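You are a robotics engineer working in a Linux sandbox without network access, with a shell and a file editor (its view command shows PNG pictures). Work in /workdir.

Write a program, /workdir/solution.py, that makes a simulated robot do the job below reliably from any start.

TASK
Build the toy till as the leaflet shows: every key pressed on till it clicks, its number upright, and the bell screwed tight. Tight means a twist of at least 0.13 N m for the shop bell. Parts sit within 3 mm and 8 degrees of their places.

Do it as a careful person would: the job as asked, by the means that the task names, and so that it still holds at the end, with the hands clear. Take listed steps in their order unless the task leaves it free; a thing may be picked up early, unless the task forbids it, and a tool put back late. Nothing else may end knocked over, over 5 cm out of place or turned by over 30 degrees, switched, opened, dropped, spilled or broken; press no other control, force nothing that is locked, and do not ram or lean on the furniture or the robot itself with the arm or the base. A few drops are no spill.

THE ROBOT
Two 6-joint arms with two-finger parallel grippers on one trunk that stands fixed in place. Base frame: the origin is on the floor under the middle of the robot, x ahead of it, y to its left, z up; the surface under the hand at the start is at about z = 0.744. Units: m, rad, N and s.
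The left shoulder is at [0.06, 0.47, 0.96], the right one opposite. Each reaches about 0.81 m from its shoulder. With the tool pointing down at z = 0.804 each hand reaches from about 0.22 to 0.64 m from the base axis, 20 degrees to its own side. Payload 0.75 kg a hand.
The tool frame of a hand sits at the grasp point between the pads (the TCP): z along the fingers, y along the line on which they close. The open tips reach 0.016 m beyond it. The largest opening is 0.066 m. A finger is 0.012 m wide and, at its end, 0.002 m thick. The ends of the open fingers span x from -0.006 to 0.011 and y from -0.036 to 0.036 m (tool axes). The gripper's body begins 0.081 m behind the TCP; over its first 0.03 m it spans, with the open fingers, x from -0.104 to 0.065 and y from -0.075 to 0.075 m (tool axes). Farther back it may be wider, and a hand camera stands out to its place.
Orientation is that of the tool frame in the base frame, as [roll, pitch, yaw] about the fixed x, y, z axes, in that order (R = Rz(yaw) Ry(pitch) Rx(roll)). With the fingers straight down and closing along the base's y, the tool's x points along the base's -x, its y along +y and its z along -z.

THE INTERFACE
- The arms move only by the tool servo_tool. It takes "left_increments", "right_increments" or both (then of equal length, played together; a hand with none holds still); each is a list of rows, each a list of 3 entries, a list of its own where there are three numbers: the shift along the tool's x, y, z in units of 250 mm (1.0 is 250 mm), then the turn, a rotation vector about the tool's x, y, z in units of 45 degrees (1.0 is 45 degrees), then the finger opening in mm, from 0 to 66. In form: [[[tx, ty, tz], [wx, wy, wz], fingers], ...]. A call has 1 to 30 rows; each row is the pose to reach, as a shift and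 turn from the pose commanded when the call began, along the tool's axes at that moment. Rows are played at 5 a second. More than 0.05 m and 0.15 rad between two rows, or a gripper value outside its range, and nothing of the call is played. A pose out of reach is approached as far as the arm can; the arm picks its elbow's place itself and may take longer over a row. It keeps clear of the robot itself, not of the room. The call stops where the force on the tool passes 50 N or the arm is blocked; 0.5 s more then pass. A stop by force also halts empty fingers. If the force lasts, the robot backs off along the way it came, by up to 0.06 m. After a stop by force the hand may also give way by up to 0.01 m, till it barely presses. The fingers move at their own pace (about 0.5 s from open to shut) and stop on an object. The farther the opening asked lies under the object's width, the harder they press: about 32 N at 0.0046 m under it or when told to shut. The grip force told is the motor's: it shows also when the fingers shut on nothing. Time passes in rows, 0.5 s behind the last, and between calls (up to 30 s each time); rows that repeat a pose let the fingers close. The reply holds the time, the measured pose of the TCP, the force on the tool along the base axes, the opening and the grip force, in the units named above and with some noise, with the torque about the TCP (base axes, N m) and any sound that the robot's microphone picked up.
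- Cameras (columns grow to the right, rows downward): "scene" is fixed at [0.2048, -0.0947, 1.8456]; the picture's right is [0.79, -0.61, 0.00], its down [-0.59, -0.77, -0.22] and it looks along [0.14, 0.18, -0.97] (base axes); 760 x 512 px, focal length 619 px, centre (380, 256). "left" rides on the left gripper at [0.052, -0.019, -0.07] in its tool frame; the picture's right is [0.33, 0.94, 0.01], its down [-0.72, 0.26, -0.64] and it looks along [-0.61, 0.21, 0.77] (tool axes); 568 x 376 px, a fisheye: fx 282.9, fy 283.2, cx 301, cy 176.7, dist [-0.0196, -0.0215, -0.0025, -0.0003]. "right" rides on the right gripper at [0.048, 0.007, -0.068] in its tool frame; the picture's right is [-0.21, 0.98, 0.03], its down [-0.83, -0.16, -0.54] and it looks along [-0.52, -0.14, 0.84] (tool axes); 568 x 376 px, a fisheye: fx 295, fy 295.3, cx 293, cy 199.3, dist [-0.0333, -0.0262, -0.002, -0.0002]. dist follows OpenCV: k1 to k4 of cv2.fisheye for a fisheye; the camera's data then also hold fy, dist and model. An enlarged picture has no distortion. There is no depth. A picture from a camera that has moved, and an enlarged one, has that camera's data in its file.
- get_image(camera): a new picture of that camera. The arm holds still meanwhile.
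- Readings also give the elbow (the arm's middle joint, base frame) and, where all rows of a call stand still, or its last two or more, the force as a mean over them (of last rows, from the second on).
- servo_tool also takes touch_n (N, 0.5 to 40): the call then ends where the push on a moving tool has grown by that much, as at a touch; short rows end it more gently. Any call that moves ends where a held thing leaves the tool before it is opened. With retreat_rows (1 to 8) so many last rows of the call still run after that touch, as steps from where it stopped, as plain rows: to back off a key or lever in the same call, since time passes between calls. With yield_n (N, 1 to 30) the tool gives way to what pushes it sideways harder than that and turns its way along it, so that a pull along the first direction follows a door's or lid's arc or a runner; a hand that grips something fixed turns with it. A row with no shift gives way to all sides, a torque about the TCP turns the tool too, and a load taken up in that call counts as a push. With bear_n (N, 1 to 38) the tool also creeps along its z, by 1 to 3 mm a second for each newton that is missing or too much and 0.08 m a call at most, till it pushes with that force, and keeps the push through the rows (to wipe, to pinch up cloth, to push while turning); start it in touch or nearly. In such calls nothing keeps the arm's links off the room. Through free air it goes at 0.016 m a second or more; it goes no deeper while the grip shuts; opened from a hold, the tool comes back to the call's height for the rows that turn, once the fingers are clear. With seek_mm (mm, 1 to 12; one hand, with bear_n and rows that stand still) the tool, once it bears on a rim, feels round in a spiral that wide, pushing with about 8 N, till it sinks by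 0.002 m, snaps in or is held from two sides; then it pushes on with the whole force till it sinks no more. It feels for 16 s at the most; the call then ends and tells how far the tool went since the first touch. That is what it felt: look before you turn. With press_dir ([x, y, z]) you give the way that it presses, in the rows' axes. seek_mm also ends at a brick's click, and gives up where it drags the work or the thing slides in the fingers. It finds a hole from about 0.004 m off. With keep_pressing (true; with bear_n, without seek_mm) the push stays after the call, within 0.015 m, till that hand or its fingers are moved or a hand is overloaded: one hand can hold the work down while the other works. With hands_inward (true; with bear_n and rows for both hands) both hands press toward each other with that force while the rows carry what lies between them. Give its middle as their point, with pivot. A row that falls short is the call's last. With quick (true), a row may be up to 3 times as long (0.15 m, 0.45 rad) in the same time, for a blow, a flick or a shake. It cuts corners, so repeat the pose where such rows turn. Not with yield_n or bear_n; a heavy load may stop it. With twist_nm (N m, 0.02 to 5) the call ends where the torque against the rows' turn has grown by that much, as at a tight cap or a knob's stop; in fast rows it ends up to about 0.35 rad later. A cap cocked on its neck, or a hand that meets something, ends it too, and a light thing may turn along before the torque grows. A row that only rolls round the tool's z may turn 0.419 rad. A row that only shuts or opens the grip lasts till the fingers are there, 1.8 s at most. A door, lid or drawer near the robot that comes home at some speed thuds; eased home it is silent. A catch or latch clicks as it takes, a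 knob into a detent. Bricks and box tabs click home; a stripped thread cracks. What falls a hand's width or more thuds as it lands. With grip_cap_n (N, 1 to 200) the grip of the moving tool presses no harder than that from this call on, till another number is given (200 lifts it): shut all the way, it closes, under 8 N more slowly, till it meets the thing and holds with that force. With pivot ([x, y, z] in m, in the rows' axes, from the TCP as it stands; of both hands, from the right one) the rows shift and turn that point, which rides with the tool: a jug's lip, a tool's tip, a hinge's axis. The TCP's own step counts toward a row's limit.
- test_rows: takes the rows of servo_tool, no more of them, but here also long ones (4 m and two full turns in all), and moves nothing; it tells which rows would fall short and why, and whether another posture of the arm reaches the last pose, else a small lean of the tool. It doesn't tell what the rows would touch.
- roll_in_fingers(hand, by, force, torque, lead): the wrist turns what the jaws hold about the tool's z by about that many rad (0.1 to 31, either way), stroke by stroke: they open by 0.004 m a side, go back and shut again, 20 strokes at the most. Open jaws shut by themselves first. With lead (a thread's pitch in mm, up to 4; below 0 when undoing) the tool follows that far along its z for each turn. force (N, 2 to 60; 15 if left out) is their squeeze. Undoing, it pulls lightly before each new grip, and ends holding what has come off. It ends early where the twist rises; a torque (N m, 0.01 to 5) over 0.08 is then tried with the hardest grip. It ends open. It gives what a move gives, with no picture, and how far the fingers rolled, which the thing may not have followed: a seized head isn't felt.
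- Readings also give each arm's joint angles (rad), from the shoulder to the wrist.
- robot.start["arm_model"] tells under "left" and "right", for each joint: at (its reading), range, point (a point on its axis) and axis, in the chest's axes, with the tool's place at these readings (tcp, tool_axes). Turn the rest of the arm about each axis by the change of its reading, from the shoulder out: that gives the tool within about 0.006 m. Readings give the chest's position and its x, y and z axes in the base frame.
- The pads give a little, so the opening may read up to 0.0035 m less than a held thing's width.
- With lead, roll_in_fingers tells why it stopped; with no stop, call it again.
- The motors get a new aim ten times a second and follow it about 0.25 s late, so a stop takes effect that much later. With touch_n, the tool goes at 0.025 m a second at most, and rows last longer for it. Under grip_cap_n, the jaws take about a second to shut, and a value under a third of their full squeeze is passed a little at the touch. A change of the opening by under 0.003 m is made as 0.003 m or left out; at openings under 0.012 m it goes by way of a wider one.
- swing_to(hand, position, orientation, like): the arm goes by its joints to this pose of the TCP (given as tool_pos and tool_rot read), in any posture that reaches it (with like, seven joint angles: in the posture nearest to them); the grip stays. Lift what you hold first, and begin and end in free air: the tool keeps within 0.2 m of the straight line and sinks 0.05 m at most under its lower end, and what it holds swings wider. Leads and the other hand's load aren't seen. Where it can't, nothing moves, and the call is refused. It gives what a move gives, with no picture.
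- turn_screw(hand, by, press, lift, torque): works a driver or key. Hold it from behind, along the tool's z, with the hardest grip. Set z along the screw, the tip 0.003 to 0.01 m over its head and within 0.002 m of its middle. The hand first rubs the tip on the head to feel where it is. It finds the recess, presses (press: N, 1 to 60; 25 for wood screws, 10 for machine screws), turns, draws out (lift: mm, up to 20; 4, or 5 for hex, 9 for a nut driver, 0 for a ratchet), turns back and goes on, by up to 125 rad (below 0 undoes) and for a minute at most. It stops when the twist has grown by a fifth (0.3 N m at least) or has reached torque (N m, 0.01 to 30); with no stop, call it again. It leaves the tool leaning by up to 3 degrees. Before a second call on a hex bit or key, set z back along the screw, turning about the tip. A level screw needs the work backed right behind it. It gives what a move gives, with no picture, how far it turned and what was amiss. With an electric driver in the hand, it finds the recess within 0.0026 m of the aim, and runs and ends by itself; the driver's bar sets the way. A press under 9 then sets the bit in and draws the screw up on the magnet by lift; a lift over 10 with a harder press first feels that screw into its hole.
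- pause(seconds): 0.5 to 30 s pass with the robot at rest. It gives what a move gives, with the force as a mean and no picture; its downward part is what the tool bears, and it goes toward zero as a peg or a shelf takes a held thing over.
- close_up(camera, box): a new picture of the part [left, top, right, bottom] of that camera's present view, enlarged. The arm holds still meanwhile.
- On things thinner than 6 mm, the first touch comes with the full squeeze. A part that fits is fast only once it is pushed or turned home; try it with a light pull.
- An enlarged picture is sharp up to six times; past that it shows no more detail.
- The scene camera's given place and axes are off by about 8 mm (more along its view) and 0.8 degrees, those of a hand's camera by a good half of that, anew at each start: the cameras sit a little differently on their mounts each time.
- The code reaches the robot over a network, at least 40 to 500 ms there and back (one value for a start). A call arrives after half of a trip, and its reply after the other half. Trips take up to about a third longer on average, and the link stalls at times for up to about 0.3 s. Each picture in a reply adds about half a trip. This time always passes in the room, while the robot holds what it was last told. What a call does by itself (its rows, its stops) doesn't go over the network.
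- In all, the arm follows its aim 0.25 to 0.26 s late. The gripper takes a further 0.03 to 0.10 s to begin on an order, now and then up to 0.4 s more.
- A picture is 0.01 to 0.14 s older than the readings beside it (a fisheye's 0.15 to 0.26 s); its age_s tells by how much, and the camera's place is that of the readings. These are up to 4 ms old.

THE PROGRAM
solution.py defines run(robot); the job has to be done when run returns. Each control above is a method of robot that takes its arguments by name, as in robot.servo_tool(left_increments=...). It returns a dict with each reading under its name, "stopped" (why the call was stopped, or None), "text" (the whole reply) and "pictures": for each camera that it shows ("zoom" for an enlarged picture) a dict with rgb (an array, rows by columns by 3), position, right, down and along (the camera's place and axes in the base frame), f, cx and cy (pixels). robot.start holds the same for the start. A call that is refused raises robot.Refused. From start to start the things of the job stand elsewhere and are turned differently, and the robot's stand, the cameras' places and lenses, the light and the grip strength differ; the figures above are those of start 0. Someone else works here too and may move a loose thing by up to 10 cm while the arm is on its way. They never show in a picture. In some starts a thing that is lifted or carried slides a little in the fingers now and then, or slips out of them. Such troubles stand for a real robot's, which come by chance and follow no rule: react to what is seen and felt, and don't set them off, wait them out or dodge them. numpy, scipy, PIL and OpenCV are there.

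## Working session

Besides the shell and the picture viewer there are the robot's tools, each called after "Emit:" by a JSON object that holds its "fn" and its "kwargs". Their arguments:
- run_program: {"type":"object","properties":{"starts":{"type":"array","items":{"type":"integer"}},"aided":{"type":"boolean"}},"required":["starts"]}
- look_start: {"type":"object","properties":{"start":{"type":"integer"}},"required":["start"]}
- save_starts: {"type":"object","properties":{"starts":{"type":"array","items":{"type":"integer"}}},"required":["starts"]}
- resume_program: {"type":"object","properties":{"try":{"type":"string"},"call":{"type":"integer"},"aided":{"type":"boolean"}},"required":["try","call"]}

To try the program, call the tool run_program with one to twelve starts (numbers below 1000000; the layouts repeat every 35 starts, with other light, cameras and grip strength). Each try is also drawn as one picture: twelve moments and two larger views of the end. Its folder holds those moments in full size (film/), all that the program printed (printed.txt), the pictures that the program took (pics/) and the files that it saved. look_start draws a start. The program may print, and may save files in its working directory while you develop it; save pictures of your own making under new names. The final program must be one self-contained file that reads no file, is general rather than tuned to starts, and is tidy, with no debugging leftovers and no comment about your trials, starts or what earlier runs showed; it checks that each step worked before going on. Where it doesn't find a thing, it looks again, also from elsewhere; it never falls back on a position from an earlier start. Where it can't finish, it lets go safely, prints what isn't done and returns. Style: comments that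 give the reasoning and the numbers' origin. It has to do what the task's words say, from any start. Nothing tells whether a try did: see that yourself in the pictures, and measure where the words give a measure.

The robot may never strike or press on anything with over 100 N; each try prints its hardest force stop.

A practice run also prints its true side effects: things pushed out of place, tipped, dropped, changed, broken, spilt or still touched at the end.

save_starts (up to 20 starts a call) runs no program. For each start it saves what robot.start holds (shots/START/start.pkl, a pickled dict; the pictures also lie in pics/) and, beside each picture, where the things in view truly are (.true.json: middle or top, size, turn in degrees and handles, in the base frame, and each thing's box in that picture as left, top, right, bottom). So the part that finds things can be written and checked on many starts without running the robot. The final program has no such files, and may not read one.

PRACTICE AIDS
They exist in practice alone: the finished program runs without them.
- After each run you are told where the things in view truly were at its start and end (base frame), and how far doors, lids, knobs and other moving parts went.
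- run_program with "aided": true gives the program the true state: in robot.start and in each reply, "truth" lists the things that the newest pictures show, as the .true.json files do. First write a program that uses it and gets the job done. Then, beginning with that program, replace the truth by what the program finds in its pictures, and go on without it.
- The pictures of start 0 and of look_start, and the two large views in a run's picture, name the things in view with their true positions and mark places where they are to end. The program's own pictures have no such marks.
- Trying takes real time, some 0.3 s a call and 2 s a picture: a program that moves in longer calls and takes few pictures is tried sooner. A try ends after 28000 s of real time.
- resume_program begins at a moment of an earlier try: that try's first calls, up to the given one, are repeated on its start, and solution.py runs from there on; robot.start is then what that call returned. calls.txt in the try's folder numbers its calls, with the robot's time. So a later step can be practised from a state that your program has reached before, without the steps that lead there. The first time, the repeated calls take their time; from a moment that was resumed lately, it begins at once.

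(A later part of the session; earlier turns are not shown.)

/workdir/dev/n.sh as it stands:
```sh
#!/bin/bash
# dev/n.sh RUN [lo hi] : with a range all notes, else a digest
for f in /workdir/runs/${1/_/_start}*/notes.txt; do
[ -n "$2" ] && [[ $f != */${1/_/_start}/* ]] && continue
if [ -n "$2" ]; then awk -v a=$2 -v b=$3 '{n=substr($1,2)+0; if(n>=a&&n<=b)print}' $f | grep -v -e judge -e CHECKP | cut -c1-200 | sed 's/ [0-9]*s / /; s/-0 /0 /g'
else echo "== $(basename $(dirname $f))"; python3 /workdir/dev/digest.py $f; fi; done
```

Emit:
{"fn": "run_program", "kwargs": {"starts": [96,126,148,130,99,100,106,108]}}

```text
start 96: the program ran to its end; ended at 1327 s after 980 calls; force stops 0; side effects: none; picture: runs/039_start96/film.png
truly, at the start (base frame, m): till body middle [0.548, -0.081, 0.769], turned -103.0 degrees; cash insert middle [0.601, 0.227, 0.748], turned -10.0 degrees; display post middle [0.5, -0.471, 0.764], turned -6.0 degrees; price display middle [0.604, -0.412, 0.751], turned -91.0 degrees; paper roll middle [0.408, -0.167, 0.747], turned 42.0 degrees; gold play coin middle [0.414, -0.284, 0.752], turned 99.0 degrees; brown play coin middle [0.421, -0.33, 0.748], turned 99.0 degrees; number five key middle [0.469, 0.47, 0.738], turned 45.0 degrees; number seven key middle [0.496, 0.125, 0.738], turned 74.0 degrees; number two key middle [0.474, 0.271, 0.738], turned -157.0 degrees; number nine key middle [0.295, 0.417, 0.738], turned -93.0 degrees; number one key middle [0.349, 0.031, 0.738], turned 59.0 degrees; number zero key middle [0.426, -0.034, 0.738], turned -17.0 degrees; number eight key middle [0.314, -0.076, 0.738], turned 162.0 degrees; number three key middle [0.462, 0.157, 0.738], turned 114.0 degrees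; number six key middle [0.386, 0.156, 0.738], turned 0.0 degrees
truly, at the end (base frame, m): till body middle [0.41, -0.006, 0.769], turned -166.0 degrees; cash insert middle [0.402, 0.028, 0.754], turned -166.0 degrees; display post middle [0.47, -0.051, 0.814], turned 14.0 degrees; price display middle [0.47, -0.051, 0.853], turned -166.0 degrees; paper roll middle [0.348, -0.074, 0.8], turned 14.0 degrees; gold play coin middle [0.331, -0.022, 0.797], turned 14.0 degrees; silver play coin middle [0.326, 0.007, 0.795], turned 15.0 degrees; brown play coin middle [0.318, 0.036, 0.793], turned -165.0 degrees; number five key middle [0.45, 0.026, 0.788], turned -166.0 degrees; number seven key middle [0.493, 0.001, 0.788], turned -166.0 degrees; number two key middle [0.442, 0.061, 0.788], turned -166.0 degrees; number nine key middle [0.425, -0.016, 0.788], turned -166.0 degrees; number one key middle [0.476, 0.069, 0.788], turned -166.0 degrees; number zero key middle [0.371, 0.043, 0.788], turned -166.0 degrees; number eight key middle [0.459, -0.008, 0.788], turned -166.0 degrees; number three key middle [0.407, 0.052, 0.788], turned -166.0 degrees
bell: tightened with 0.23 N m
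The till is built.
real 1331 s, cpu 52 s, 529 MB

start 126: the program ran to its end; ended at 1597 s after 1101 calls; force stops 1, the hardest at 50 N; side effects: none; picture: runs/039_start126/film.png
truly, at the start (base frame, m): till body middle [0.57, 0.018, 0.773], turned 84.0 degrees; cash insert middle [0.591, 0.424, 0.749], turned 112.0 degrees; display post middle [0.414, -0.369, 0.767], turned 59.0 degrees; price display middle [0.589, -0.311, 0.753], turned 151.0 degrees; paper roll middle [0.345, 0.065, 0.748], turned 79.0 degrees; gold play coin middle [0.395, -0.158, 0.754], turned 99.0 degrees; silver play coin middle [0.412, -0.258, 0.751], turned 99.0 degrees; brown play coin middle [0.404, -0.209, 0.749], turned 99.0 degrees; number five key middle [0.327, 0.228, 0.739], turned 92.0 degrees; number seven key middle [0.439, 0.218, 0.739], turned -109.0 degrees; number two key middle [0.647, 0.184, 0.739], turned -35.0 degrees; number nine key middle [0.33, 0.134, 0.739], turned 104.0 degrees; number one key middle [0.403, 0.054, 0.739], turned 20.0 degrees; number zero key middle [0.415, 0.348, 0.739], turned 91.0 degrees; number eight key middle [0.673, 0.28, 0.739], turned -144.0 degrees; number three key middle [0.477, 0.201, 0.739], turned 154.0 degrees
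truly, at the end (base frame, m): till body middle [0.424, 0.008, 0.773], turned -180.0 degrees; cash insert middle [0.425, 0.046, 0.756], turned -180.0 degrees; display post middle [0.477, -0.057, 0.822], turned 0.0 degrees; price display middle [0.477, -0.056, 0.865], turned 180.0 degrees; paper roll middle [0.341, -0.048, 0.807], turned 0.0 degrees; gold play coin middle [0.337, 0.012, 0.804], turned 179.0 degrees; silver play coin middle [0.337, 0.045, 0.801], turned -180.0 degrees; brown play coin middle [0.337, 0.077, 0.799], turned 179.0 degrees; number five key middle [0.476, 0.032, 0.793], turned -180.0 degrees; number seven key middle [0.515, -0.007, 0.793], turned 180.0 degrees; number two key middle [0.476, 0.071, 0.793], turned -180.0 degrees; number nine key middle [0.437, -0.007, 0.793], turned -179.0 degrees; number one key middle [0.515, 0.071, 0.793], turned -180.0 degrees; number zero key middle [0.396, 0.07, 0.793], turned -180.0 degrees; number eight key middle [0.476, -0.007, 0.793], turned 180.0 degrees; number three key middle [0.437, 0.071, 0.793], turned 180.0 degrees
bell: tightened with 0.20 N m
The till is built.
real 1533 s, cpu 57 s, 480 MB

start 148: the program ran to its end; ended at 1677 s after 1051 calls; force stops 0; side effects: none; picture: runs/039_start148/film.png
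truly, at the start (base frame, m): till body middle [0.598, -0.096, 0.783], turned -69.0 degrees; cash insert middle [0.577, 0.301, 0.76], turned -165.0 degrees; display post middle [0.38, -0.157, 0.777], turned 24.0 degrees; price display middle [0.328, -0.277, 0.763], turned 108.0 degrees; paper roll middle [0.612, -0.407, 0.758], turned 0.0 degrees; gold play coin middle [0.42, -0.418, 0.764], turned -76.0 degrees; silver play coin middle [0.395, -0.32, 0.762], turned -76.0 degrees; brown play coin middle [0.408, -0.37, 0.76], turned 104.0 degrees; number five key middle [0.308, 0.069, 0.75], turned 85.0 degrees; number seven key middle [0.466, 0.205, 0.75], turned -82.0 degrees; number two key middle [0.428, 0.007, 0.75], turned -4.0 degrees; number nine key middle [0.322, 0.167, 0.75], turned -89.0 degrees; number one key middle [0.394, 0.069, 0.75], turned 62.0 degrees; number zero key middle [0.46, 0.312, 0.75], turned 95.0 degrees; number eight key middle [0.478, 0.099, 0.75], turned -157.0 degrees; number three key middle [0.437, -0.074, 0.75], turned 16.0 degrees
truly, at the end (base frame, m): till body middle [0.419, -0.046, 0.783], turned -152.0 degrees; cash insert middle [0.402, -0.012, 0.766], turned -152.0 degrees; display post middle [0.495, -0.079, 0.832], turned 118.0 degrees; price display middle [0.495, -0.079, 0.875], turned -152.0 degrees; paper roll middle [0.371, -0.135, 0.817], turned 28.0 degrees; gold play coin middle [0.341, -0.082, 0.814], turned 27.0 degrees; silver play coin middle [0.327, -0.054, 0.811], turned 27.0 degrees; brown play coin middle [0.311, -0.025, 0.809], turned 28.0 degrees; number five key middle [0.454, -0.001, 0.803], turned -152.0 degrees; number seven key middle [0.506, -0.018, 0.803], turned -153.0 degrees; number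 two key middle [0.436, 0.033, 0.803], turned -152.0 degrees; number nine key middle [0.438, -0.054, 0.803], turned -152.0 degrees; number one key middle [0.47, 0.051, 0.803], turned -152.0 degrees; number zero key middle [0.366, -0.004, 0.803], turned -152.0 degrees; number eight key middle [0.472, -0.036, 0.803], turned -153.0 degrees; number three key middle [0.402, 0.015, 0.803], turned -152.0 degrees
bell: tightened with 0.21 N m
The till is built.
real 1548 s, cpu 54 s, 378 MB

start 130: the program ran to its end; ended at 1538 s after 1037 calls; force stops 0; side effects: none; picture: runs/039_start130/film.png
truly, at the start (base frame, m): till body middle [0.537, 0.009, 0.782], turned -74.0 degrees; cash insert middle [0.537, 0.338, 0.758], turned -166.0 degrees; display post middle [0.338, -0.198, 0.775], turned -105.0 degrees; price display middle [0.606, -0.437, 0.761], turned -19.0 degrees; paper roll middle [0.541, -0.348, 0.757], turned -80.0 degrees; gold play coin middle [0.402, -0.287, 0.762], turned 105.0 degrees; silver play coin middle [0.428, -0.385, 0.76], turned 105.0 degrees; brown play coin middle [0.415, -0.337, 0.758], turned 105.0 degrees; number five key middle [0.298, 0.055, 0.748], turned 36.0 degrees; number seven key middle [0.56, 0.213, 0.748], turned 101.0 degrees; number two key middle [0.302, 0.133, 0.748], turned 37.0 degrees; number nine key middle [0.373, -0.024, 0.748], turned -113.0 degrees; number one key middle [0.437, 0.147, 0.748], turned -108.0 degrees; number zero key middle [0.326, 0.103, 0.748], turned -149.0 degrees; number eight key middle [0.324, 0.0, 0.748], turned -127.0 degrees; number three key middle [0.36, 0.197, 0.748], turned 28.0 degrees
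truly, at the end (base frame, m): till body middle [0.406, 0.026, 0.782], turned -166.0 degrees; cash insert middle [0.398, 0.063, 0.764], turned -166.0 degrees; display post middle [0.472, -0.024, 0.83], turned -76.0 degrees; price display middle [0.472, -0.024, 0.873], turned -166.0 degrees; paper roll middle [0.337, -0.048, 0.815], turned 14.0 degrees; gold play coin middle [0.322, 0.01, 0.812], turned 14.0 degrees; silver play coin middle [0.314, 0.042, 0.809], turned 14.0 degrees; brown play coin middle [0.306, 0.073, 0.807], turned -166.0 degrees; number five key middle [0.45, 0.062, 0.802], turned -166.0 degrees; number seven key middle [0.497, 0.033, 0.802], turned -166.0 degrees; number two key middle [0.441, 0.099, 0.802], turned -166.0 degrees; number nine key middle [0.422, 0.015, 0.802], turned -166.0 degrees; number one key middle [0.478, 0.108, 0.802], turned -166.0 degrees; number zero key middle [0.364, 0.08, 0.802], turned -166.0 degrees; number eight key middle [0.459, 0.024, 0.802], turned -166.0 degrees; number three key middle [0.403, 0.09, 0.802], turned -166.0 degrees
bell: tightened with 0.24 N m
The till is built.
real 1479 s, cpu 52 s, 419 MB

start 99: the program ran to its end; ended at 835 s after 703 calls; force stops 0; side effects: none; picture: runs/039_start99/film.png
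truly, at the start (base frame, m): till body middle [0.561, -0.237, 0.776], turned -88.0 degrees; cash insert middle [0.586, 0.0, 0.753], turned 12.0 degrees; display post middle [0.623, -0.601, 0.77], turned -79.0 degrees; price display middle [0.336, -0.361, 0.756], turned -152.0 degrees; paper roll middle [0.364, -0.272, 0.751], turned 143.0 degrees; gold play coin middle [0.354, -0.54, 0.757], turned 76.0 degrees; silver play coin middle [0.378, -0.442, 0.755], turned 76.0 degrees; brown play coin middle [0.365, -0.492, 0.753], turned 76.0 degrees; number five key middle [0.423, 0.063, 0.743], turned 25.0 degrees; number seven key middle [0.404, -0.214, 0.743], turned 60.0 degrees; number two key middle [0.427, -0.33, 0.743], turned -64.0 degrees; number nine key middle [0.359, -0.162, 0.743], turned -20.0 degrees; number one key middle [0.377, 0.215, 0.743], turned 118.0 degrees; number zero key middle [0.315, -0.108, 0.743], turned 46.0 degrees; number eight key middle [0.532, 0.179, 0.743], turned -147.0 degrees; number three key middle [0.404, -0.037, 0.743], turned -66.0 degrees
truly, at the end (base frame, m): till body middle [0.395, -0.06, 0.776], turned -166.0 degrees; cash insert middle [0.487, -0.601, 0.753], turned 31.0 degrees; display post middle [0.623, -0.601, 0.77], turned -79.0 degrees; price display middle [0.336, -0.361, 0.756], turned -152.0 degrees; paper roll middle [0.356, -0.658, 0.751], turned 150.0 degrees; gold play coin middle [0.354, -0.54, 0.757], turned 76.0 degrees; silver play coin middle [0.378, -0.442, 0.755], turned 76.0 degrees; brown play coin middle [0.365, -0.492, 0.753], turned 76.0 degrees; number five key middle [0.299, 0.23, 0.743], turned -60.0 degrees; number seven key middle [0.426, -0.46, 0.743], turned 120.0 degrees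; number two key middle [0.356, -0.302, 0.743], turned -30.0 degrees; number nine key middle [0.402, -0.379, 0.743], turned -90.0 degrees; number one key middle [0.377, 0.215, 0.743], turned 118.0 degrees; number zero key middle [0.311, -0.3, 0.743], turned 90.0 degrees; number eight key middle [0.532, 0.179, 0.743], turned -147.0 degrees; number three key middle [0.425, -0.507, 0.743], turned -150.0 degrees
the right hand can't reach that far
the right hand can't reach that far
the right hand can't reach that far
the right hand can't reach that far
the right hand can't reach that far
Stopped: the right hand can't reach that far. Not done: drawer, bell, key 7, key 8, key 9, key 4, key 5, key 6, key 1, key 2, key 3, key 0, key total, brown coin, silver coin, gold coin, roll, post, display
real 817 s, cpu 49 s, 401 MB

start 100: the program ran to its end; ended at 1288 s after 985 calls; force stops 0; side effects: none; picture: runs/039_start100/film.png
truly, at the start (base frame, m): till body middle [0.424, -0.052, 0.786], turned -118.0 degrees; cash insert middle [0.471, 0.27, 0.765], turned -90.0 degrees; display post middle [0.453, -0.4, 0.78], turned 70.0 degrees; price display middle [0.439, -0.496, 0.768], turned -51.0 degrees; paper roll middle [0.276, -0.023, 0.764], turned 148.0 degrees; gold play coin middle [0.273, -0.342, 0.769], turned -100.0 degrees; silver play coin middle [0.288, -0.253, 0.767], turned -100.0 degrees; brown play coin middle [0.28, -0.299, 0.765], turned 80.0 degrees; number five key middle [0.266, 0.172, 0.756], turned 126.0 degrees; number seven key middle [0.346, 0.13, 0.756], turned 87.0 degrees; number two key middle [0.232, 0.147, 0.756], turned 28.0 degrees; number nine key middle [0.347, 0.241, 0.756], turned 109.0 degrees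; number one key middle [0.627, 0.339, 0.756], turned 64.0 degrees; number zero key middle [0.41, 0.375, 0.756], turned 23.0 degrees; number eight key middle [0.675, 0.16, 0.756], turned 142.0 degrees; number three key middle [0.274, 0.112, 0.756], turned -68.0 degrees
truly, at the end (base frame, m): till body middle [0.357, -0.012, 0.786], turned 178.0 degrees; cash insert middle [0.359, 0.022, 0.771], turned 178.0 degrees; display post middle [0.4, -0.072, 0.829], turned 88.0 degrees; price display middle [0.4, -0.072, 0.867], turned 178.0 degrees; paper roll middle [0.281, -0.058, 0.816], turned 178.0 degrees; gold play coin middle [0.282, -0.005, 0.813], turned -3.0 degrees; silver play coin middle [0.282, 0.024, 0.811], turned -2.0 degrees; brown play coin middle [0.283, 0.053, 0.809], turned 177.0 degrees; number five key middle [0.404, 0.007, 0.804], turned 178.0 degrees; number seven key middle [0.437, -0.029, 0.804], turned 177.0 degrees; number two key middle [0.405, 0.041, 0.804], turned 178.0 degrees; number nine key middle [0.368, -0.026, 0.804], turned 178.0 degrees; number one key middle [0.44, 0.04, 0.804], turned 178.0 degrees; number zero key middle [0.335, 0.044, 0.804], turned 178.0 degrees; number eight key middle [0.402, -0.027, 0.804], turned 178.0 degrees; number three key middle [0.371, 0.043, 0.804], turned 178.0 degrees
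bell: tightened with 0.21 N m
The till is built.
real 1309 s, cpu 46 s, 431 MB

start 106: the program ran to its end; ended at 1302 s after 1000 calls; force stops 0; side effects: none; picture: runs/039_start106/film.png
truly, at the start (base frame, m): till body middle [0.565, 0.109, 0.775], turned -170.0 degrees; cash insert middle [0.584, 0.412, 0.753], turned -159.0 degrees; display post middle [0.339, -0.085, 0.769], turned 96.0 degrees; price display middle [0.528, -0.362, 0.756], turned 131.0 degrees; paper roll middle [0.327, -0.015, 0.751], turned 154.0 degrees; gold play coin middle [0.437, -0.165, 0.757], turned 94.0 degrees; silver play coin middle [0.444, -0.262, 0.755], turned 92.0 degrees; brown play coin middle [0.441, -0.214, 0.752], turned 94.0 degrees; number five key middle [0.402, 0.358, 0.743], turned 97.0 degrees; number seven key middle [0.387, 0.532, 0.743], turned 54.0 degrees; number two key middle [0.37, 0.008, 0.743], turned -155.0 degrees; number nine key middle [0.309, 0.097, 0.743], turned 161.0 degrees; number one key middle [0.331, 0.175, 0.743], turned 84.0 degrees; number zero key middle [0.423, 0.449, 0.743], turned 77.0 degrees; number eight key middle [0.303, 0.474, 0.743], turned 105.0 degrees; number three key middle [0.467, 0.293, 0.743], turned -143.0 degrees
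truly, at the end (base frame, m): till body middle [0.418, 0.006, 0.775], turned -164.0 degrees; cash insert middle [0.409, 0.041, 0.759], turned -164.0 degrees; display post middle [0.483, -0.04, 0.822], turned -74.0 degrees; price display middle [0.483, -0.04, 0.863], turned -164.0 degrees; paper roll middle [0.355, -0.069, 0.807], turned 16.0 degrees; gold play coin middle [0.339, -0.013, 0.804], turned -164.0 degrees; silver play coin middle [0.33, 0.017, 0.802], turned -164.0 degrees; brown play coin middle [0.32, 0.047, 0.8], turned -164.0 degrees; number five key middle [0.459, 0.042, 0.795], turned -164.0 degrees; number seven key middle [0.505, 0.016, 0.795], turned -164.0 degrees; number two key middle [0.449, 0.077, 0.795], turned -164.0 degrees; number nine key middle [0.434, -0.005, 0.795], turned -164.0 degrees; number one key middle [0.485, 0.088, 0.795], turned -164.0 degrees; number zero key middle [0.375, 0.056, 0.795], turned -164.0 degrees; number eight key middle [0.47, 0.006, 0.795], turned -165.0 degrees; number three key middle [0.413, 0.067, 0.795], turned -164.0 degrees
bell: tightened with 0.21 N m
the key 0 stands out of its place
The till is built.
real 1338 s, cpu 49 s, 459 MB

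start 108: the program ran to its end; ended at 1556 s after 1056 calls; force stops 0; side effects: none; picture: runs/039_start108/film.png
truly, at the start (base frame, m): till body middle [0.505, -0.094, 0.786], turned 174.0 degrees; cash insert middle [0.537, 0.28, 0.762], turned 3.0 degrees; display post middle [0.52, -0.525, 0.78], turned -148.0 degrees; price display middle [0.473, -0.431, 0.766], turned -23.0 degrees; paper roll middle [0.256, -0.153, 0.761], turned 152.0 degrees; gold play coin middle [0.265, -0.504, 0.766], turned 84.0 degrees; silver play coin middle [0.274, -0.403, 0.764], turned 85.0 degrees; brown play coin middle [0.27, -0.455, 0.762], turned -96.0 degrees; number five key middle [0.264, 0.102, 0.752], turned -89.0 degrees; number seven key middle [0.343, 0.079, 0.752], turned 64.0 degrees; number two key middle [0.39, 0.202, 0.752], turned 112.0 degrees; number nine key middle [0.334, 0.239, 0.752], turned -32.0 degrees; number one key middle [0.394, 0.037, 0.752], turned -90.0 degrees; number zero key middle [0.454, 0.046, 0.752], turned -166.0 degrees; number eight key middle [0.396, 0.332, 0.752], turned 23.0 degrees; number three key middle [0.402, 0.092, 0.752], turned 28.0 degrees
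truly, at the end (base frame, m): till body middle [0.368, -0.027, 0.786], turned 173.0 degrees; cash insert middle [0.374, 0.011, 0.769], turned 173.0 degrees; display post middle [0.412, -0.097, 0.835], turned 174.0 degrees; price display middle [0.412, -0.097, 0.878], turned 174.0 degrees; paper roll middle [0.277, -0.072, 0.819], turned -7.0 degrees; gold play coin middle [0.281, -0.012, 0.816], turned -7.0 degrees; silver play coin middle [0.286, 0.02, 0.814], turned 173.0 degrees; brown play coin middle [0.291, 0.052, 0.812], turned -7.0 degrees; number five key middle [0.422, -0.009, 0.806], turned 174.0 degrees; number seven key middle [0.456, -0.053, 0.806], turned 173.0 degrees; number two key middle [0.427, 0.029, 0.806], turned 173.0 degrees; number nine key middle [0.379, -0.043, 0.806], turned 173.0 degrees; number one key middle [0.466, 0.025, 0.806], turned 172.0 degrees; number zero key middle [0.348, 0.039, 0.806], turned 174.0 degrees; number eight key middle [0.418, -0.048, 0.806], turned 174.0 degrees; number three key middle [0.388, 0.034, 0.806], turned 173.0 degrees
bell: tightened with 0.30 N m
The till is built.
real 1532 s, cpu 51 s, 404 MB
```

```bash
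cd /workdir && dev/n.sh 039_ | cut -c1-150; n=$(grep -m1 TROUBLE runs/039_start99/notes.txt | cut -d' ' -f1 | tr -d '#'); dev/n.sh 039_99 $((n-22)) $((n)) | grep -v see_till; grep "plan drawer" runs/039_start99/notes.txt | head -3;  grep "proud 0\|slide_in 0" runs/039_start106/notes.txt
```

```text
== 039_start100
#278 see_held roll 0.93 29.1 [0.11 -0.02 3.6 -0.58 3.2 -0.76] 
#859 see_held gold 0.97 3.7 [-1.5 -0.33 3.1 2.5 0.04 -6] 
#983 1283s picks 28 | tries drawer:6 brown:2 silver:2 gold:2 | proud 19
== 039_start106
#194 see_held 1 1 20.8 [0.14 0.02 3.3 -1.2 -0.46 1.4] 
#324 see_held drawer 0.79 53.2 [-0.59 -0.21 3.2 -5.7 -4.1 -1.3] 
#524 see_held 8 0.76 20.8 [-2.7 -0.02 3.8 -3.5 -4.3 -3.3] 
#750 poke left 1.4 <-3.3 0.0 24.0 y-0.0 t180.0> x3
#781 TROUBLE the key 0 stands out of its place 
#801 find total 0.9 <476.2 468.3 744.6 y87.9 t0.0> 
#863 see_held silver 1 4.1 [-0.39 0.04 3.6 2.2 0.02 -6] 
#987 poke right 2.5 <1.3 0.0 37.1 y-0.0 t164.0> 
#997 1296s picks 27 | tries drawer:6 8:3 | proud 19 8:-1.2 0:1.2 post:1.0
== 039_start108
#738 see_held 1 0.85 21.8 [-2.8 0.59 3.5 4.2 -2 -0.87] 
#1022 poke left 1.7 <0.0 -85.3 29.3 y-90.0 t180.0> 
#1054 1551s picks 29 | tries drawer:6 brown:2 | proud 19 bell:-1.1 1:1.0 2:1.1 total:-1.6 roll:2.3 display:1.1
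== 039_start126
#373 [stopped in row 11 (left hand): the force on the tool passed its limit at 50 N (the readings are from after the stop); the co 
#428 see_held drawer 0.83 55.6 [-0.94 0.28 4.3 9.6 -16.8 0.37] 
#645 see_held 8 1 21.9 [-1 0.04 5.1 1.7 1.4 2] 
#813 see_held 2 0.85 21.9 [-0.61 -0.05 3.1 3.5 0.48 -0.69] 
#904 see_held total 1 21.6 [-1.5 0.23 3.5 6.1 3.3 -4.5] 
#1098 1591s picks 32 | tries drawer:9 9:3 5:2 | proud 19 bell:-2.6 total:-1.9 silver:-1.3
== 039_start130
#903 poke left 0.97 <-3.6 0.0 34.5 y180.0 t156.0> x3
#1035 1532s picks 29 | tries drawer:6 | proud 19 drawer:-1.0 bell:-1.3 total:-1.2 brown:-1.0
== 039_start148
#206 find bell 0.96 <405.1 -557.9 750.4 y-0.2 t0.0> 
#284 see_held 2 0.92 21.7 [-2.9 0.28 3.7 0.19 -2.8 4.2] 
#287 see_held 2 1 21.7 [2.7 -0.35 -3.5 1 0.96 -1.6] 
#321 see_held 6 0.99 21.7 [-1.3 -0.35 3.1 -0.41 0.18 -4.7] 
#441 find bell 1 <354.3 -623.7 750.4 y1.2 t0.0> 
#829 poke right 1.4 <-0.0 -1.0 24.6 y90.0 t172.0> 
#1010 see_held display 0.59 24.4 [0.24 -0.15 0.77 0.65 -2.7 0.73] 
#1049 1671s picks 29 | tries drawer:6 | proud 19 bell:-2.3 3:1.0 total:-1.0 roll:2.9 post:1.2 display:1.4
== 039_start96
#967 poke right 1.9 <1.3 0.0 36.1 y-0.0 t164.0> 
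#977 1321s picks 29 | tries drawer:6 | proud 19 drawer:-1.0 bell:-1.7 roll:2.1
== 039_start99
#488 see_held drawer 0.48 55 [0.38 -0.15 1.8 8.1 -6.5 5.9] x5
#488 TROUBLE the right hand can't reach that far x6
#495 see_held drawer 0.44 55 [0.3 0.08 2.2 6 -5.9 2.2] 
#564 see_held drawer 0.46 55 [0.41 -0.1 2 9.3 -5.5 4.2] 
#640 see_held drawer 0.48 55 [0.5 -0.02 3 10.4 -4.8 4.6] 
#642 see_held drawer 0.48 55 [0.52 0.01 3.2 11.6 -4.2 5] 
#701 831s picks 17 | tries drawer:6 | proud 0
#473 plan drawer right 0.29 2.7 <501.7 -612.8 766.3 y-60.0 t165.0> None
#477 see_again drawer 0.99 [0.76 -0.34 0 0 0 1.4]
#479 steer 0 [0.03 0.3 -1.1]
#480 grip drawer 55 55.6 33
#482 see_held drawer 0.87 55 [-0.25 0.21 0.46 -1 -3.1 0.31]
#488 see_held drawer 0.48 55 [0.38 -0.15 1.8 8.1 -6.5 5.9]
#488 feed <18.8 -59.6 36.8 y5.3 t0.6>
#488 TROUBLE the right hand can't reach that far
#310 232s plan drawer right 0.64 3.6 <539.1 -58.2 771.0 y-168.7 t157.5> <492.0 -596.0 734.1 y30.0 t0.0>
#473 483s plan drawer right 0.29 2.7 <501.7 -612.8 766.3 y-60.0 t165.0> None
#511 541s plan drawer right 0.29 2.6 <502.6 -612.8 766.3 y-59.9 t165.0> None
#744 962s slide_in 0 2 <-0.3 -0.1 -0.1 y-0.1 t0.1>
#750 968s proud 0 0.93 <-0.4 -0.2 3.7 y0.0 t0.1>
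#761 985s proud 0 0.92 <-0.7 0.2 5.3 y-0.3 t0.0>
#771 999s proud 0 0.91 <-0.6 0.4 5.7 y-0.5 t0.0>
#781 1014s proud 0 0.91 <-0.7 0.4 5.1 y-0.5 t0.0>
#787 1020s proud 0 1 <0.2 -0.0 1.2 y-0.2 t0.0>
```

```bash
cd /workdir && wc -l src/*.py && cat src/h_plan.py
```

```text
    96 src/a_head.py
    99 src/b_models.py
   125 src/b_parts.py
   196 src/c_vision.py
   107 src/d_kin.py
   212 src/e_arm.py
   301 src/f_find.py
   334 src/g_cell.py
   191 src/h_plan.py
   318 src/i_hand.py
   336 src/j_build.py
  2315 total


# ---------------------------------------------------------------- planning grasps and places

LEEWAY = 5 * MM                                      # between each open finger and the part
REGRASP = 2.5                                        # the cost of setting a part down and taking it anew
DRAWN = 64 * MM                                      # the drawer stands out this far when the hand lets go of it
THREAD = 5 * MM                                      # the bell stands this high before it is screwed
STOPOVERS = [(0.27, 0)] + [(x, side * y) for side in (1, -1) for x, y in ((0.27, 0.13), (0.38, 0.16), (0.36, 0.32), (0.42, 0.5))]


def askew(tools):
    """Each tool pose turned and leant about its fingertips; the closing fingers then bring the part into line."""
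    tips = tools[:, :3, 3] + tools[:, :3, :3] @ FINGERTIP
    for yaw, lean in itertools.product((0, -20 * DEG, 20 * DEG), np.array([0, -3, 3, -12, 12, -22, 22]) * DEG):
        leant = tools.copy()
        leant[:, :3, :3] = Rz(yaw) @ Rotation.from_rotvec(np.cross(Z, tools[:, :3, 1]) * lean).as_matrix() @ tools[:, :3, :3]
        leant[:, :3, 3] = tips - leant[:, :3, :3] @ FINGERTIP + Z * abs(lean) * 0.015
        yield leant, 15 * yaw ** 2 + 25 * lean ** 2


class Planner(Cell):
    """Chooses hands, grasps and places by their costs. Hands always come and go straight up and down."""

    def __init__(self, robot):
        super().__init__(robot)
        self.site, self.route = None, []             # where the till is built, and its poses on the way there

    def obstacles(self, part, price=np.inf):
        """Maps of heights, each with what it costs to dip into it: known things, their nearness, and the clutter."""
        known = self.heights([part] + self.pieces * (part is self.till))         # no piece is left in the till's way
        clutter = self.clutter.copy()
        if part.pose is not None:                    # right beside a part, the views can't tell how high things are
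            stamp(clutter, part.pose[:3, 3] + circle(part.radius + 0.02, 0), self.table)
        return [(cv2.dilate(known, disc(2 * MM)), price), (cv2.dilate(known, disc(6 * MM)), 0.4), (clutter, 4.0)]

    def crowding(self, arm, tools, openings, obstacles):
        """The cost of what the hand would touch, or nearly, at each of these poses."""
        cost = np.zeros(len(tools))
        for opening in np.unique(openings):
            some, hull = openings == opening, arm.hull(min(opening, OPEN))
            clouds = np.float32(hull @ tools[some, :3, :3].transpose(0, 2, 1) + tools[some, None, :3, 3])
            low, cells = clouds[..., 2] - np.interp(hull[:, 2], [-0.03, 0.01], [4 * MM, -MM]), cells_of(clouds)
            cost[some] = sum(np.where(np.any(low < heights[cells], 1), price, 0) for heights, price in obstacles)
        return cost

    def holds(self, arm, part, poses, obstacles, seating=False, grasps=None, loosely=False):
        """The cost of each grasp, and the tool's pose for it, with the part at each of these poses (all the same way up)."""
        spare = -MM if grasps else MM if loosely else 6 * MM            # a plan leaves room for the part to sit a little otherwise
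        grasps, widths = grasps or (part.grasps, part.widths)
        local = (part.twins[:, None] @ grasps).reshape(-1, 4, 4)
        up = poses[0, 2, :3] @ local[:, :3, :3]
        tilt = np.arccos(np.clip(-up[:, 2], -1, 1))
        # The bell is turned by the wrist, so there the tool must be upright. Elsewhere a tilt only makes aiming harder.
        usable = np.flatnonzero((tilt < (3 if seating and part.name == "bell" else 55) * DEG) & (np.abs(up[:, 1]) < 0.3))
        if seating and part.name == "drawer":        # the camera must face the till, and see it between fingers that are far apart
            usable = usable[(local[usable, 1, 0] < -0.5) & (widths[usable % len(grasps)] == widths.max())]
        if part.name in SLOTS and not seating and abs(poses[0, 2, 1]) < 0.5:          # by its rim, a standing coin is squeezed out
            usable = usable[widths[usable % len(grasps)] == widths.min()]
        which = usable % len(grasps)
        bias = (tilt[usable] / ((24 if seating else 45) * DEG)) ** 2 + 20 * up[usable, 1] ** 2
        plain = (poses[:, None] @ local[usable]).reshape(-1, 4, 4)
        slot = (np.arange(len(poses))[:, None] * len(grasps) + which).ravel()
        openings = np.tile(widths[which], len(poses)) + LEEWAY * (1 if seating else 4 if loosely else 2)
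        best, best_tools = np.full(len(poses) * len(grasps), np.inf), np.zeros((len(poses) * len(grasps), 4, 4))
        for tools, extra in askew(plain) if loosely and len(plain) else [(plain, 0)]:
            cost = arm.strain(tools, spare) * (1 + seating) + np.tile(bias, len(poses)) + extra
            ok = np.flatnonzero(np.isfinite(cost))
            cost[ok] += self.crowding(arm, tools[ok], openings[ok], obstacles)
            if seating:                              # the camera sees more of the till when it looks inward
                cost += 0.4 + 3 * np.sum(tools[:, :2, 0] * (tools[:, :2, 3] - self.till.pose[:2, 3]), 1)
            cost += sum(2.0 * (tools[:, :3, 0] @ T[:3, 0] > 0.85) * (norm((tools - T)[:, :2, 3]) < 0.05) for T in part.tried)
            better = np.flatnonzero(cost < best[slot])
            better = better[np.argsort(-cost[better])]
            best[slot[better]], best_tools[slot[better]] = cost[better], tools[better]
        return best.reshape(len(poses), -1), best_tools.reshape(len(poses), -1, 4, 4)

    def seat_of(self, part):
        """Where the hand has to bring a part: its place, but for the drawer and the bell, which have a way to go from there."""
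        return self.till.pose @ shifted(part.place, {"drawer": -Y * DRAWN, "bell": Z * THREAD}.get(part.name, 0) * self.scale)

    def footprint(self, site, margin=0.0, part=None):
        """The corners of the table that a part must leave to the till; till the drawer is in, with room for that and a finger in front."""
        drawer = self.parts["drawer"]
        front = -100 if drawer.on or part is drawer else -225
        return apply(site, ring(220 * self.scale + 2 * margin / MM, (82 - front) * self.scale + 2 * margin / MM, 0, 0,
                                0, (82 + front) / 2 * self.scale) * MM)

    def swept(self):
        """Points round the ground that the till passes over on the way to its site, with 1 cm to spare."""
        return np.vstack([apply(T, self.till.points * 1.1) for T in self.route])

    def room_for(self, part):
        """The map of how far it is to the nearest thing, to the table's edge, and to the ground that the till needs."""
        free = stamp(np.uint8(self.floor & (self.heights([part]) < self.table + MM)), self.swept(), 0)
        return cv2.distanceTransform(stamp(free, self.footprint(self.site, 0, part), 0), cv2.DIST_L2, 5) * CELL

    def lying(self, part, R):
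        """Poses on free table, in twelve yaws, of the part turned by R: where it is, and on the roomiest spot near each handy point."""
        room, edges = self.room_for(part), edge_points(part.solids[:4])
        places = CORNER + np.argwhere(room[::4, ::4] > 0) * 4 * CELL
        spare = room[cells_of(places)] - norm((part.points @ R.T)[:, :2]).max()
        merit = np.minimum(spare, 0.045) + 2 * np.minimum(spare, 0.015)
        spots = [places[np.argmax(merit - 0.3 * norm(places - near))] for near in STOPOVERS]
        spots += [] if part.pose is None else [part.pose[:2, 3]]
        poses = [pose([*spot, self.table - (part.points @ R[2]).min()], Rz(yaw) @ R)
                 for spot in np.unique(spots, axis=0) for yaw in np.arange(12) * 30 * DEG]
        return np.array([T for T in poses if room[cells_of(apply(T, edges))].min() > 0.014])

    def stopovers(self, part, obstacles):
        """Poses on free table, upright and, for a part that isn't, on its sides too; and each arm's holds on them."""
        ways = [] if part.name in SLOTS else [np.eye(3)]
        if abs(part.pose[2, 1]) > 0.5 if part.name in SLOTS else part.pose[2, 2] < 0.9:
            ways += [(rest @ S)[:3, :3] for rest, _ in part.rests[1:] for S in part.lookalikes]
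        ways = [ways[k] for k in np.unique(np.round([R[2] for R in ways], 3) + 0.0, axis=0, return_index=True)[1]]
        groups = [poses for poses in (self.lying(part, R) for R in ways) if len(poses)]
        costs = [np.vstack([np.zeros((0, len(part.grasps)))] + [self.holds(arm, part, poses, obstacles)[0] for poses in groups])
                 for arm in self.arms.values()]
        return [T for poses in groups for T in poses], np.array(costs)

    def picks(self, part, obstacles):
        """For each arm and grasp, the cost of taking the part from where it lies, and the tool's pose."""
        for loosely in (False, True):
            costs, tools = zip(*[self.holds(arm, part, part.pose[None], obstacles, loosely=loosely) for arm in self.arms.values()])
            if np.isfinite(costs).any():
                break
        return np.vstack(costs), np.vstack(tools)

    def movable(self, part):
        """Whether a part can be got out of the way. A coin is better left in its rack."""
        return part.pose is not None and part.name not in SLOTS and np.isfinite(self.picks(part, self.obstacles(part))[0]).any()

    def plan(self, part, park=False):
        """The first leg of the part's cheapest way to its seat: arm, grip's width, tool's pose, and the stopover if any."""
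        arms, obstacles = list(self.arms.values()), self.obstacles(part)
        if park:
            onward = np.array([self.holds(arm, part, (self.site @ part.place)[None], [])[0][0] for arm in arms]).clip(0, 20)
            direct = np.full_like(onward, np.inf)
        else:
            onward = direct = np.array([self.holds(arm, part, self.seat_of(part)[None], obstacles, True)[0][0] for arm in arms])
        (pick, tools), stopover = self.picks(part, obstacles), None
        if np.min(pick + direct) > pick.min() + onward.min() + REGRASP:
            poses, costs = self.stopovers(part, obstacles)
            for _ in range(4 * bool(poses)):         # each round allows one more stopover on the way
                via = costs + np.min(costs + onward[:, None], (0, 2))[:, None] + REGRASP
                onward = np.minimum(direct, via.min(1))
                k, grasp = np.unravel_index(np.argmin(pick + onward), pick.shape)
                stopover = poses[via[k, :, grasp].argmin()] if onward[k, grasp] < direct[k, grasp] else None
                if park:
                    break
        total = pick + (direct if stopover is None else onward)
        k, grasp = np.unravel_index(total.argmin(), pick.shape)
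        note("plan", part.name, arms[k].hand, pick[k, grasp], total.min(), tools[k, grasp], stopover)
        if np.isinf(total.min()):
            raise Trouble(f"no hand can take the {part} from where it lies")
        return arms[k], part.widths[grasp], tools[k, grasp], stopover

    def sites(self):
        """Places for building the till, best first: on free table, and with every seat in reach of an upright hand."""
        poses = np.array([pose([x, y, self.table], Rz(yaw)) for x in np.arange(0.30, 0.53, 0.02)
                          for y in np.arange(-0.2, 0.21, 0.02) for yaw in np.arange(24) * 15 * DEG])
        shoulders = np.array([arm.chain.shoulder[:2] for arm in self.arms.values()])[:, None]
        low, high = (f(self.footprint(np.eye(4), 0.012), 0) for f in (np.min, np.max))
        ground = np.array(list(itertools.product(*np.linspace(low[:2], high[:2], 20).T, [0], [1])))
        cells = cells_of(ground @ poses.transpose(0, 2, 1))
        # The till itself must stand on the table; the drawer in front of it had better be over the table too.
        blocked = np.maximum(self.heights([self.till, *self.pieces]), self.clutter) > self.table + MM
        cost = np.sum(2.0 * blocked[cells] + ~self.floor[cells] * np.where(ground[:, 1] > -0.09, 1, 0.05), 1)
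        for part in self.pieces:
            hand_at = part.place[:, 3] - [0, 0.17 * (part.name == "drawer"), 0, 0]
            # An upright tool reaches 0.59 m from the shoulder, a tilted one 0.7 m.
            costs = (np.maximum(norm((poses @ hand_at)[:, :2] - shoulders) - 0.54, 0) / 0.07) ** 2
            costs += (np.maximum(0.27 - (poses @ hand_at)[:, 0], 0) / 0.03) ** 2              # near the robot's own plate
            if part.name in ("bell", "drawer"):
                costs *= 30 if part.name == "bell" else 3
            if part.pose is not None:
                away = norm(part.pose[:2, 3] - shoulders)
                costs += (away > max(0.66, away.min())) * (30 if part.name in SLOTS else 2 * REGRASP)
                at = np.einsum("nji,nj->ni", poses[:, :2, :2], part.pose[:2, 3] - poses[:, :2, 3])
                in_the_way = norm(at - at.clip(low[:2], high[:2])) < part.radius
                cost += in_the_way * (100 if not self.movable(part) else 0.8 if part.name in STEMS else 1.6)
            cost += costs.min(0)
        cost += 0.3 * np.abs(wrap(np.arctan2(poses[:, 1, 0], poses[:, 0, 0]) - yaw_of(self.till.pose)))
        best = np.argsort(cost)[:600]
        poses, cost = poses[best], cost[best]
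        for coin in (self.parts[name] for name in SLOTS):                  # a coin can't be stood down for the other hand
            seats = np.array([self.holds(arm, coin, poses @ coin.place, [])[0].min(1) for arm in self.arms.values()])
            cost += np.min(seats + self.picks(coin, [])[0].min(1)[:, None], 0).clip(0, 30)
        note("site", poses[cost.argmin()], cost.min())
        best = np.argsort(cost)[:150]
        return poses[best], cost[best]
```

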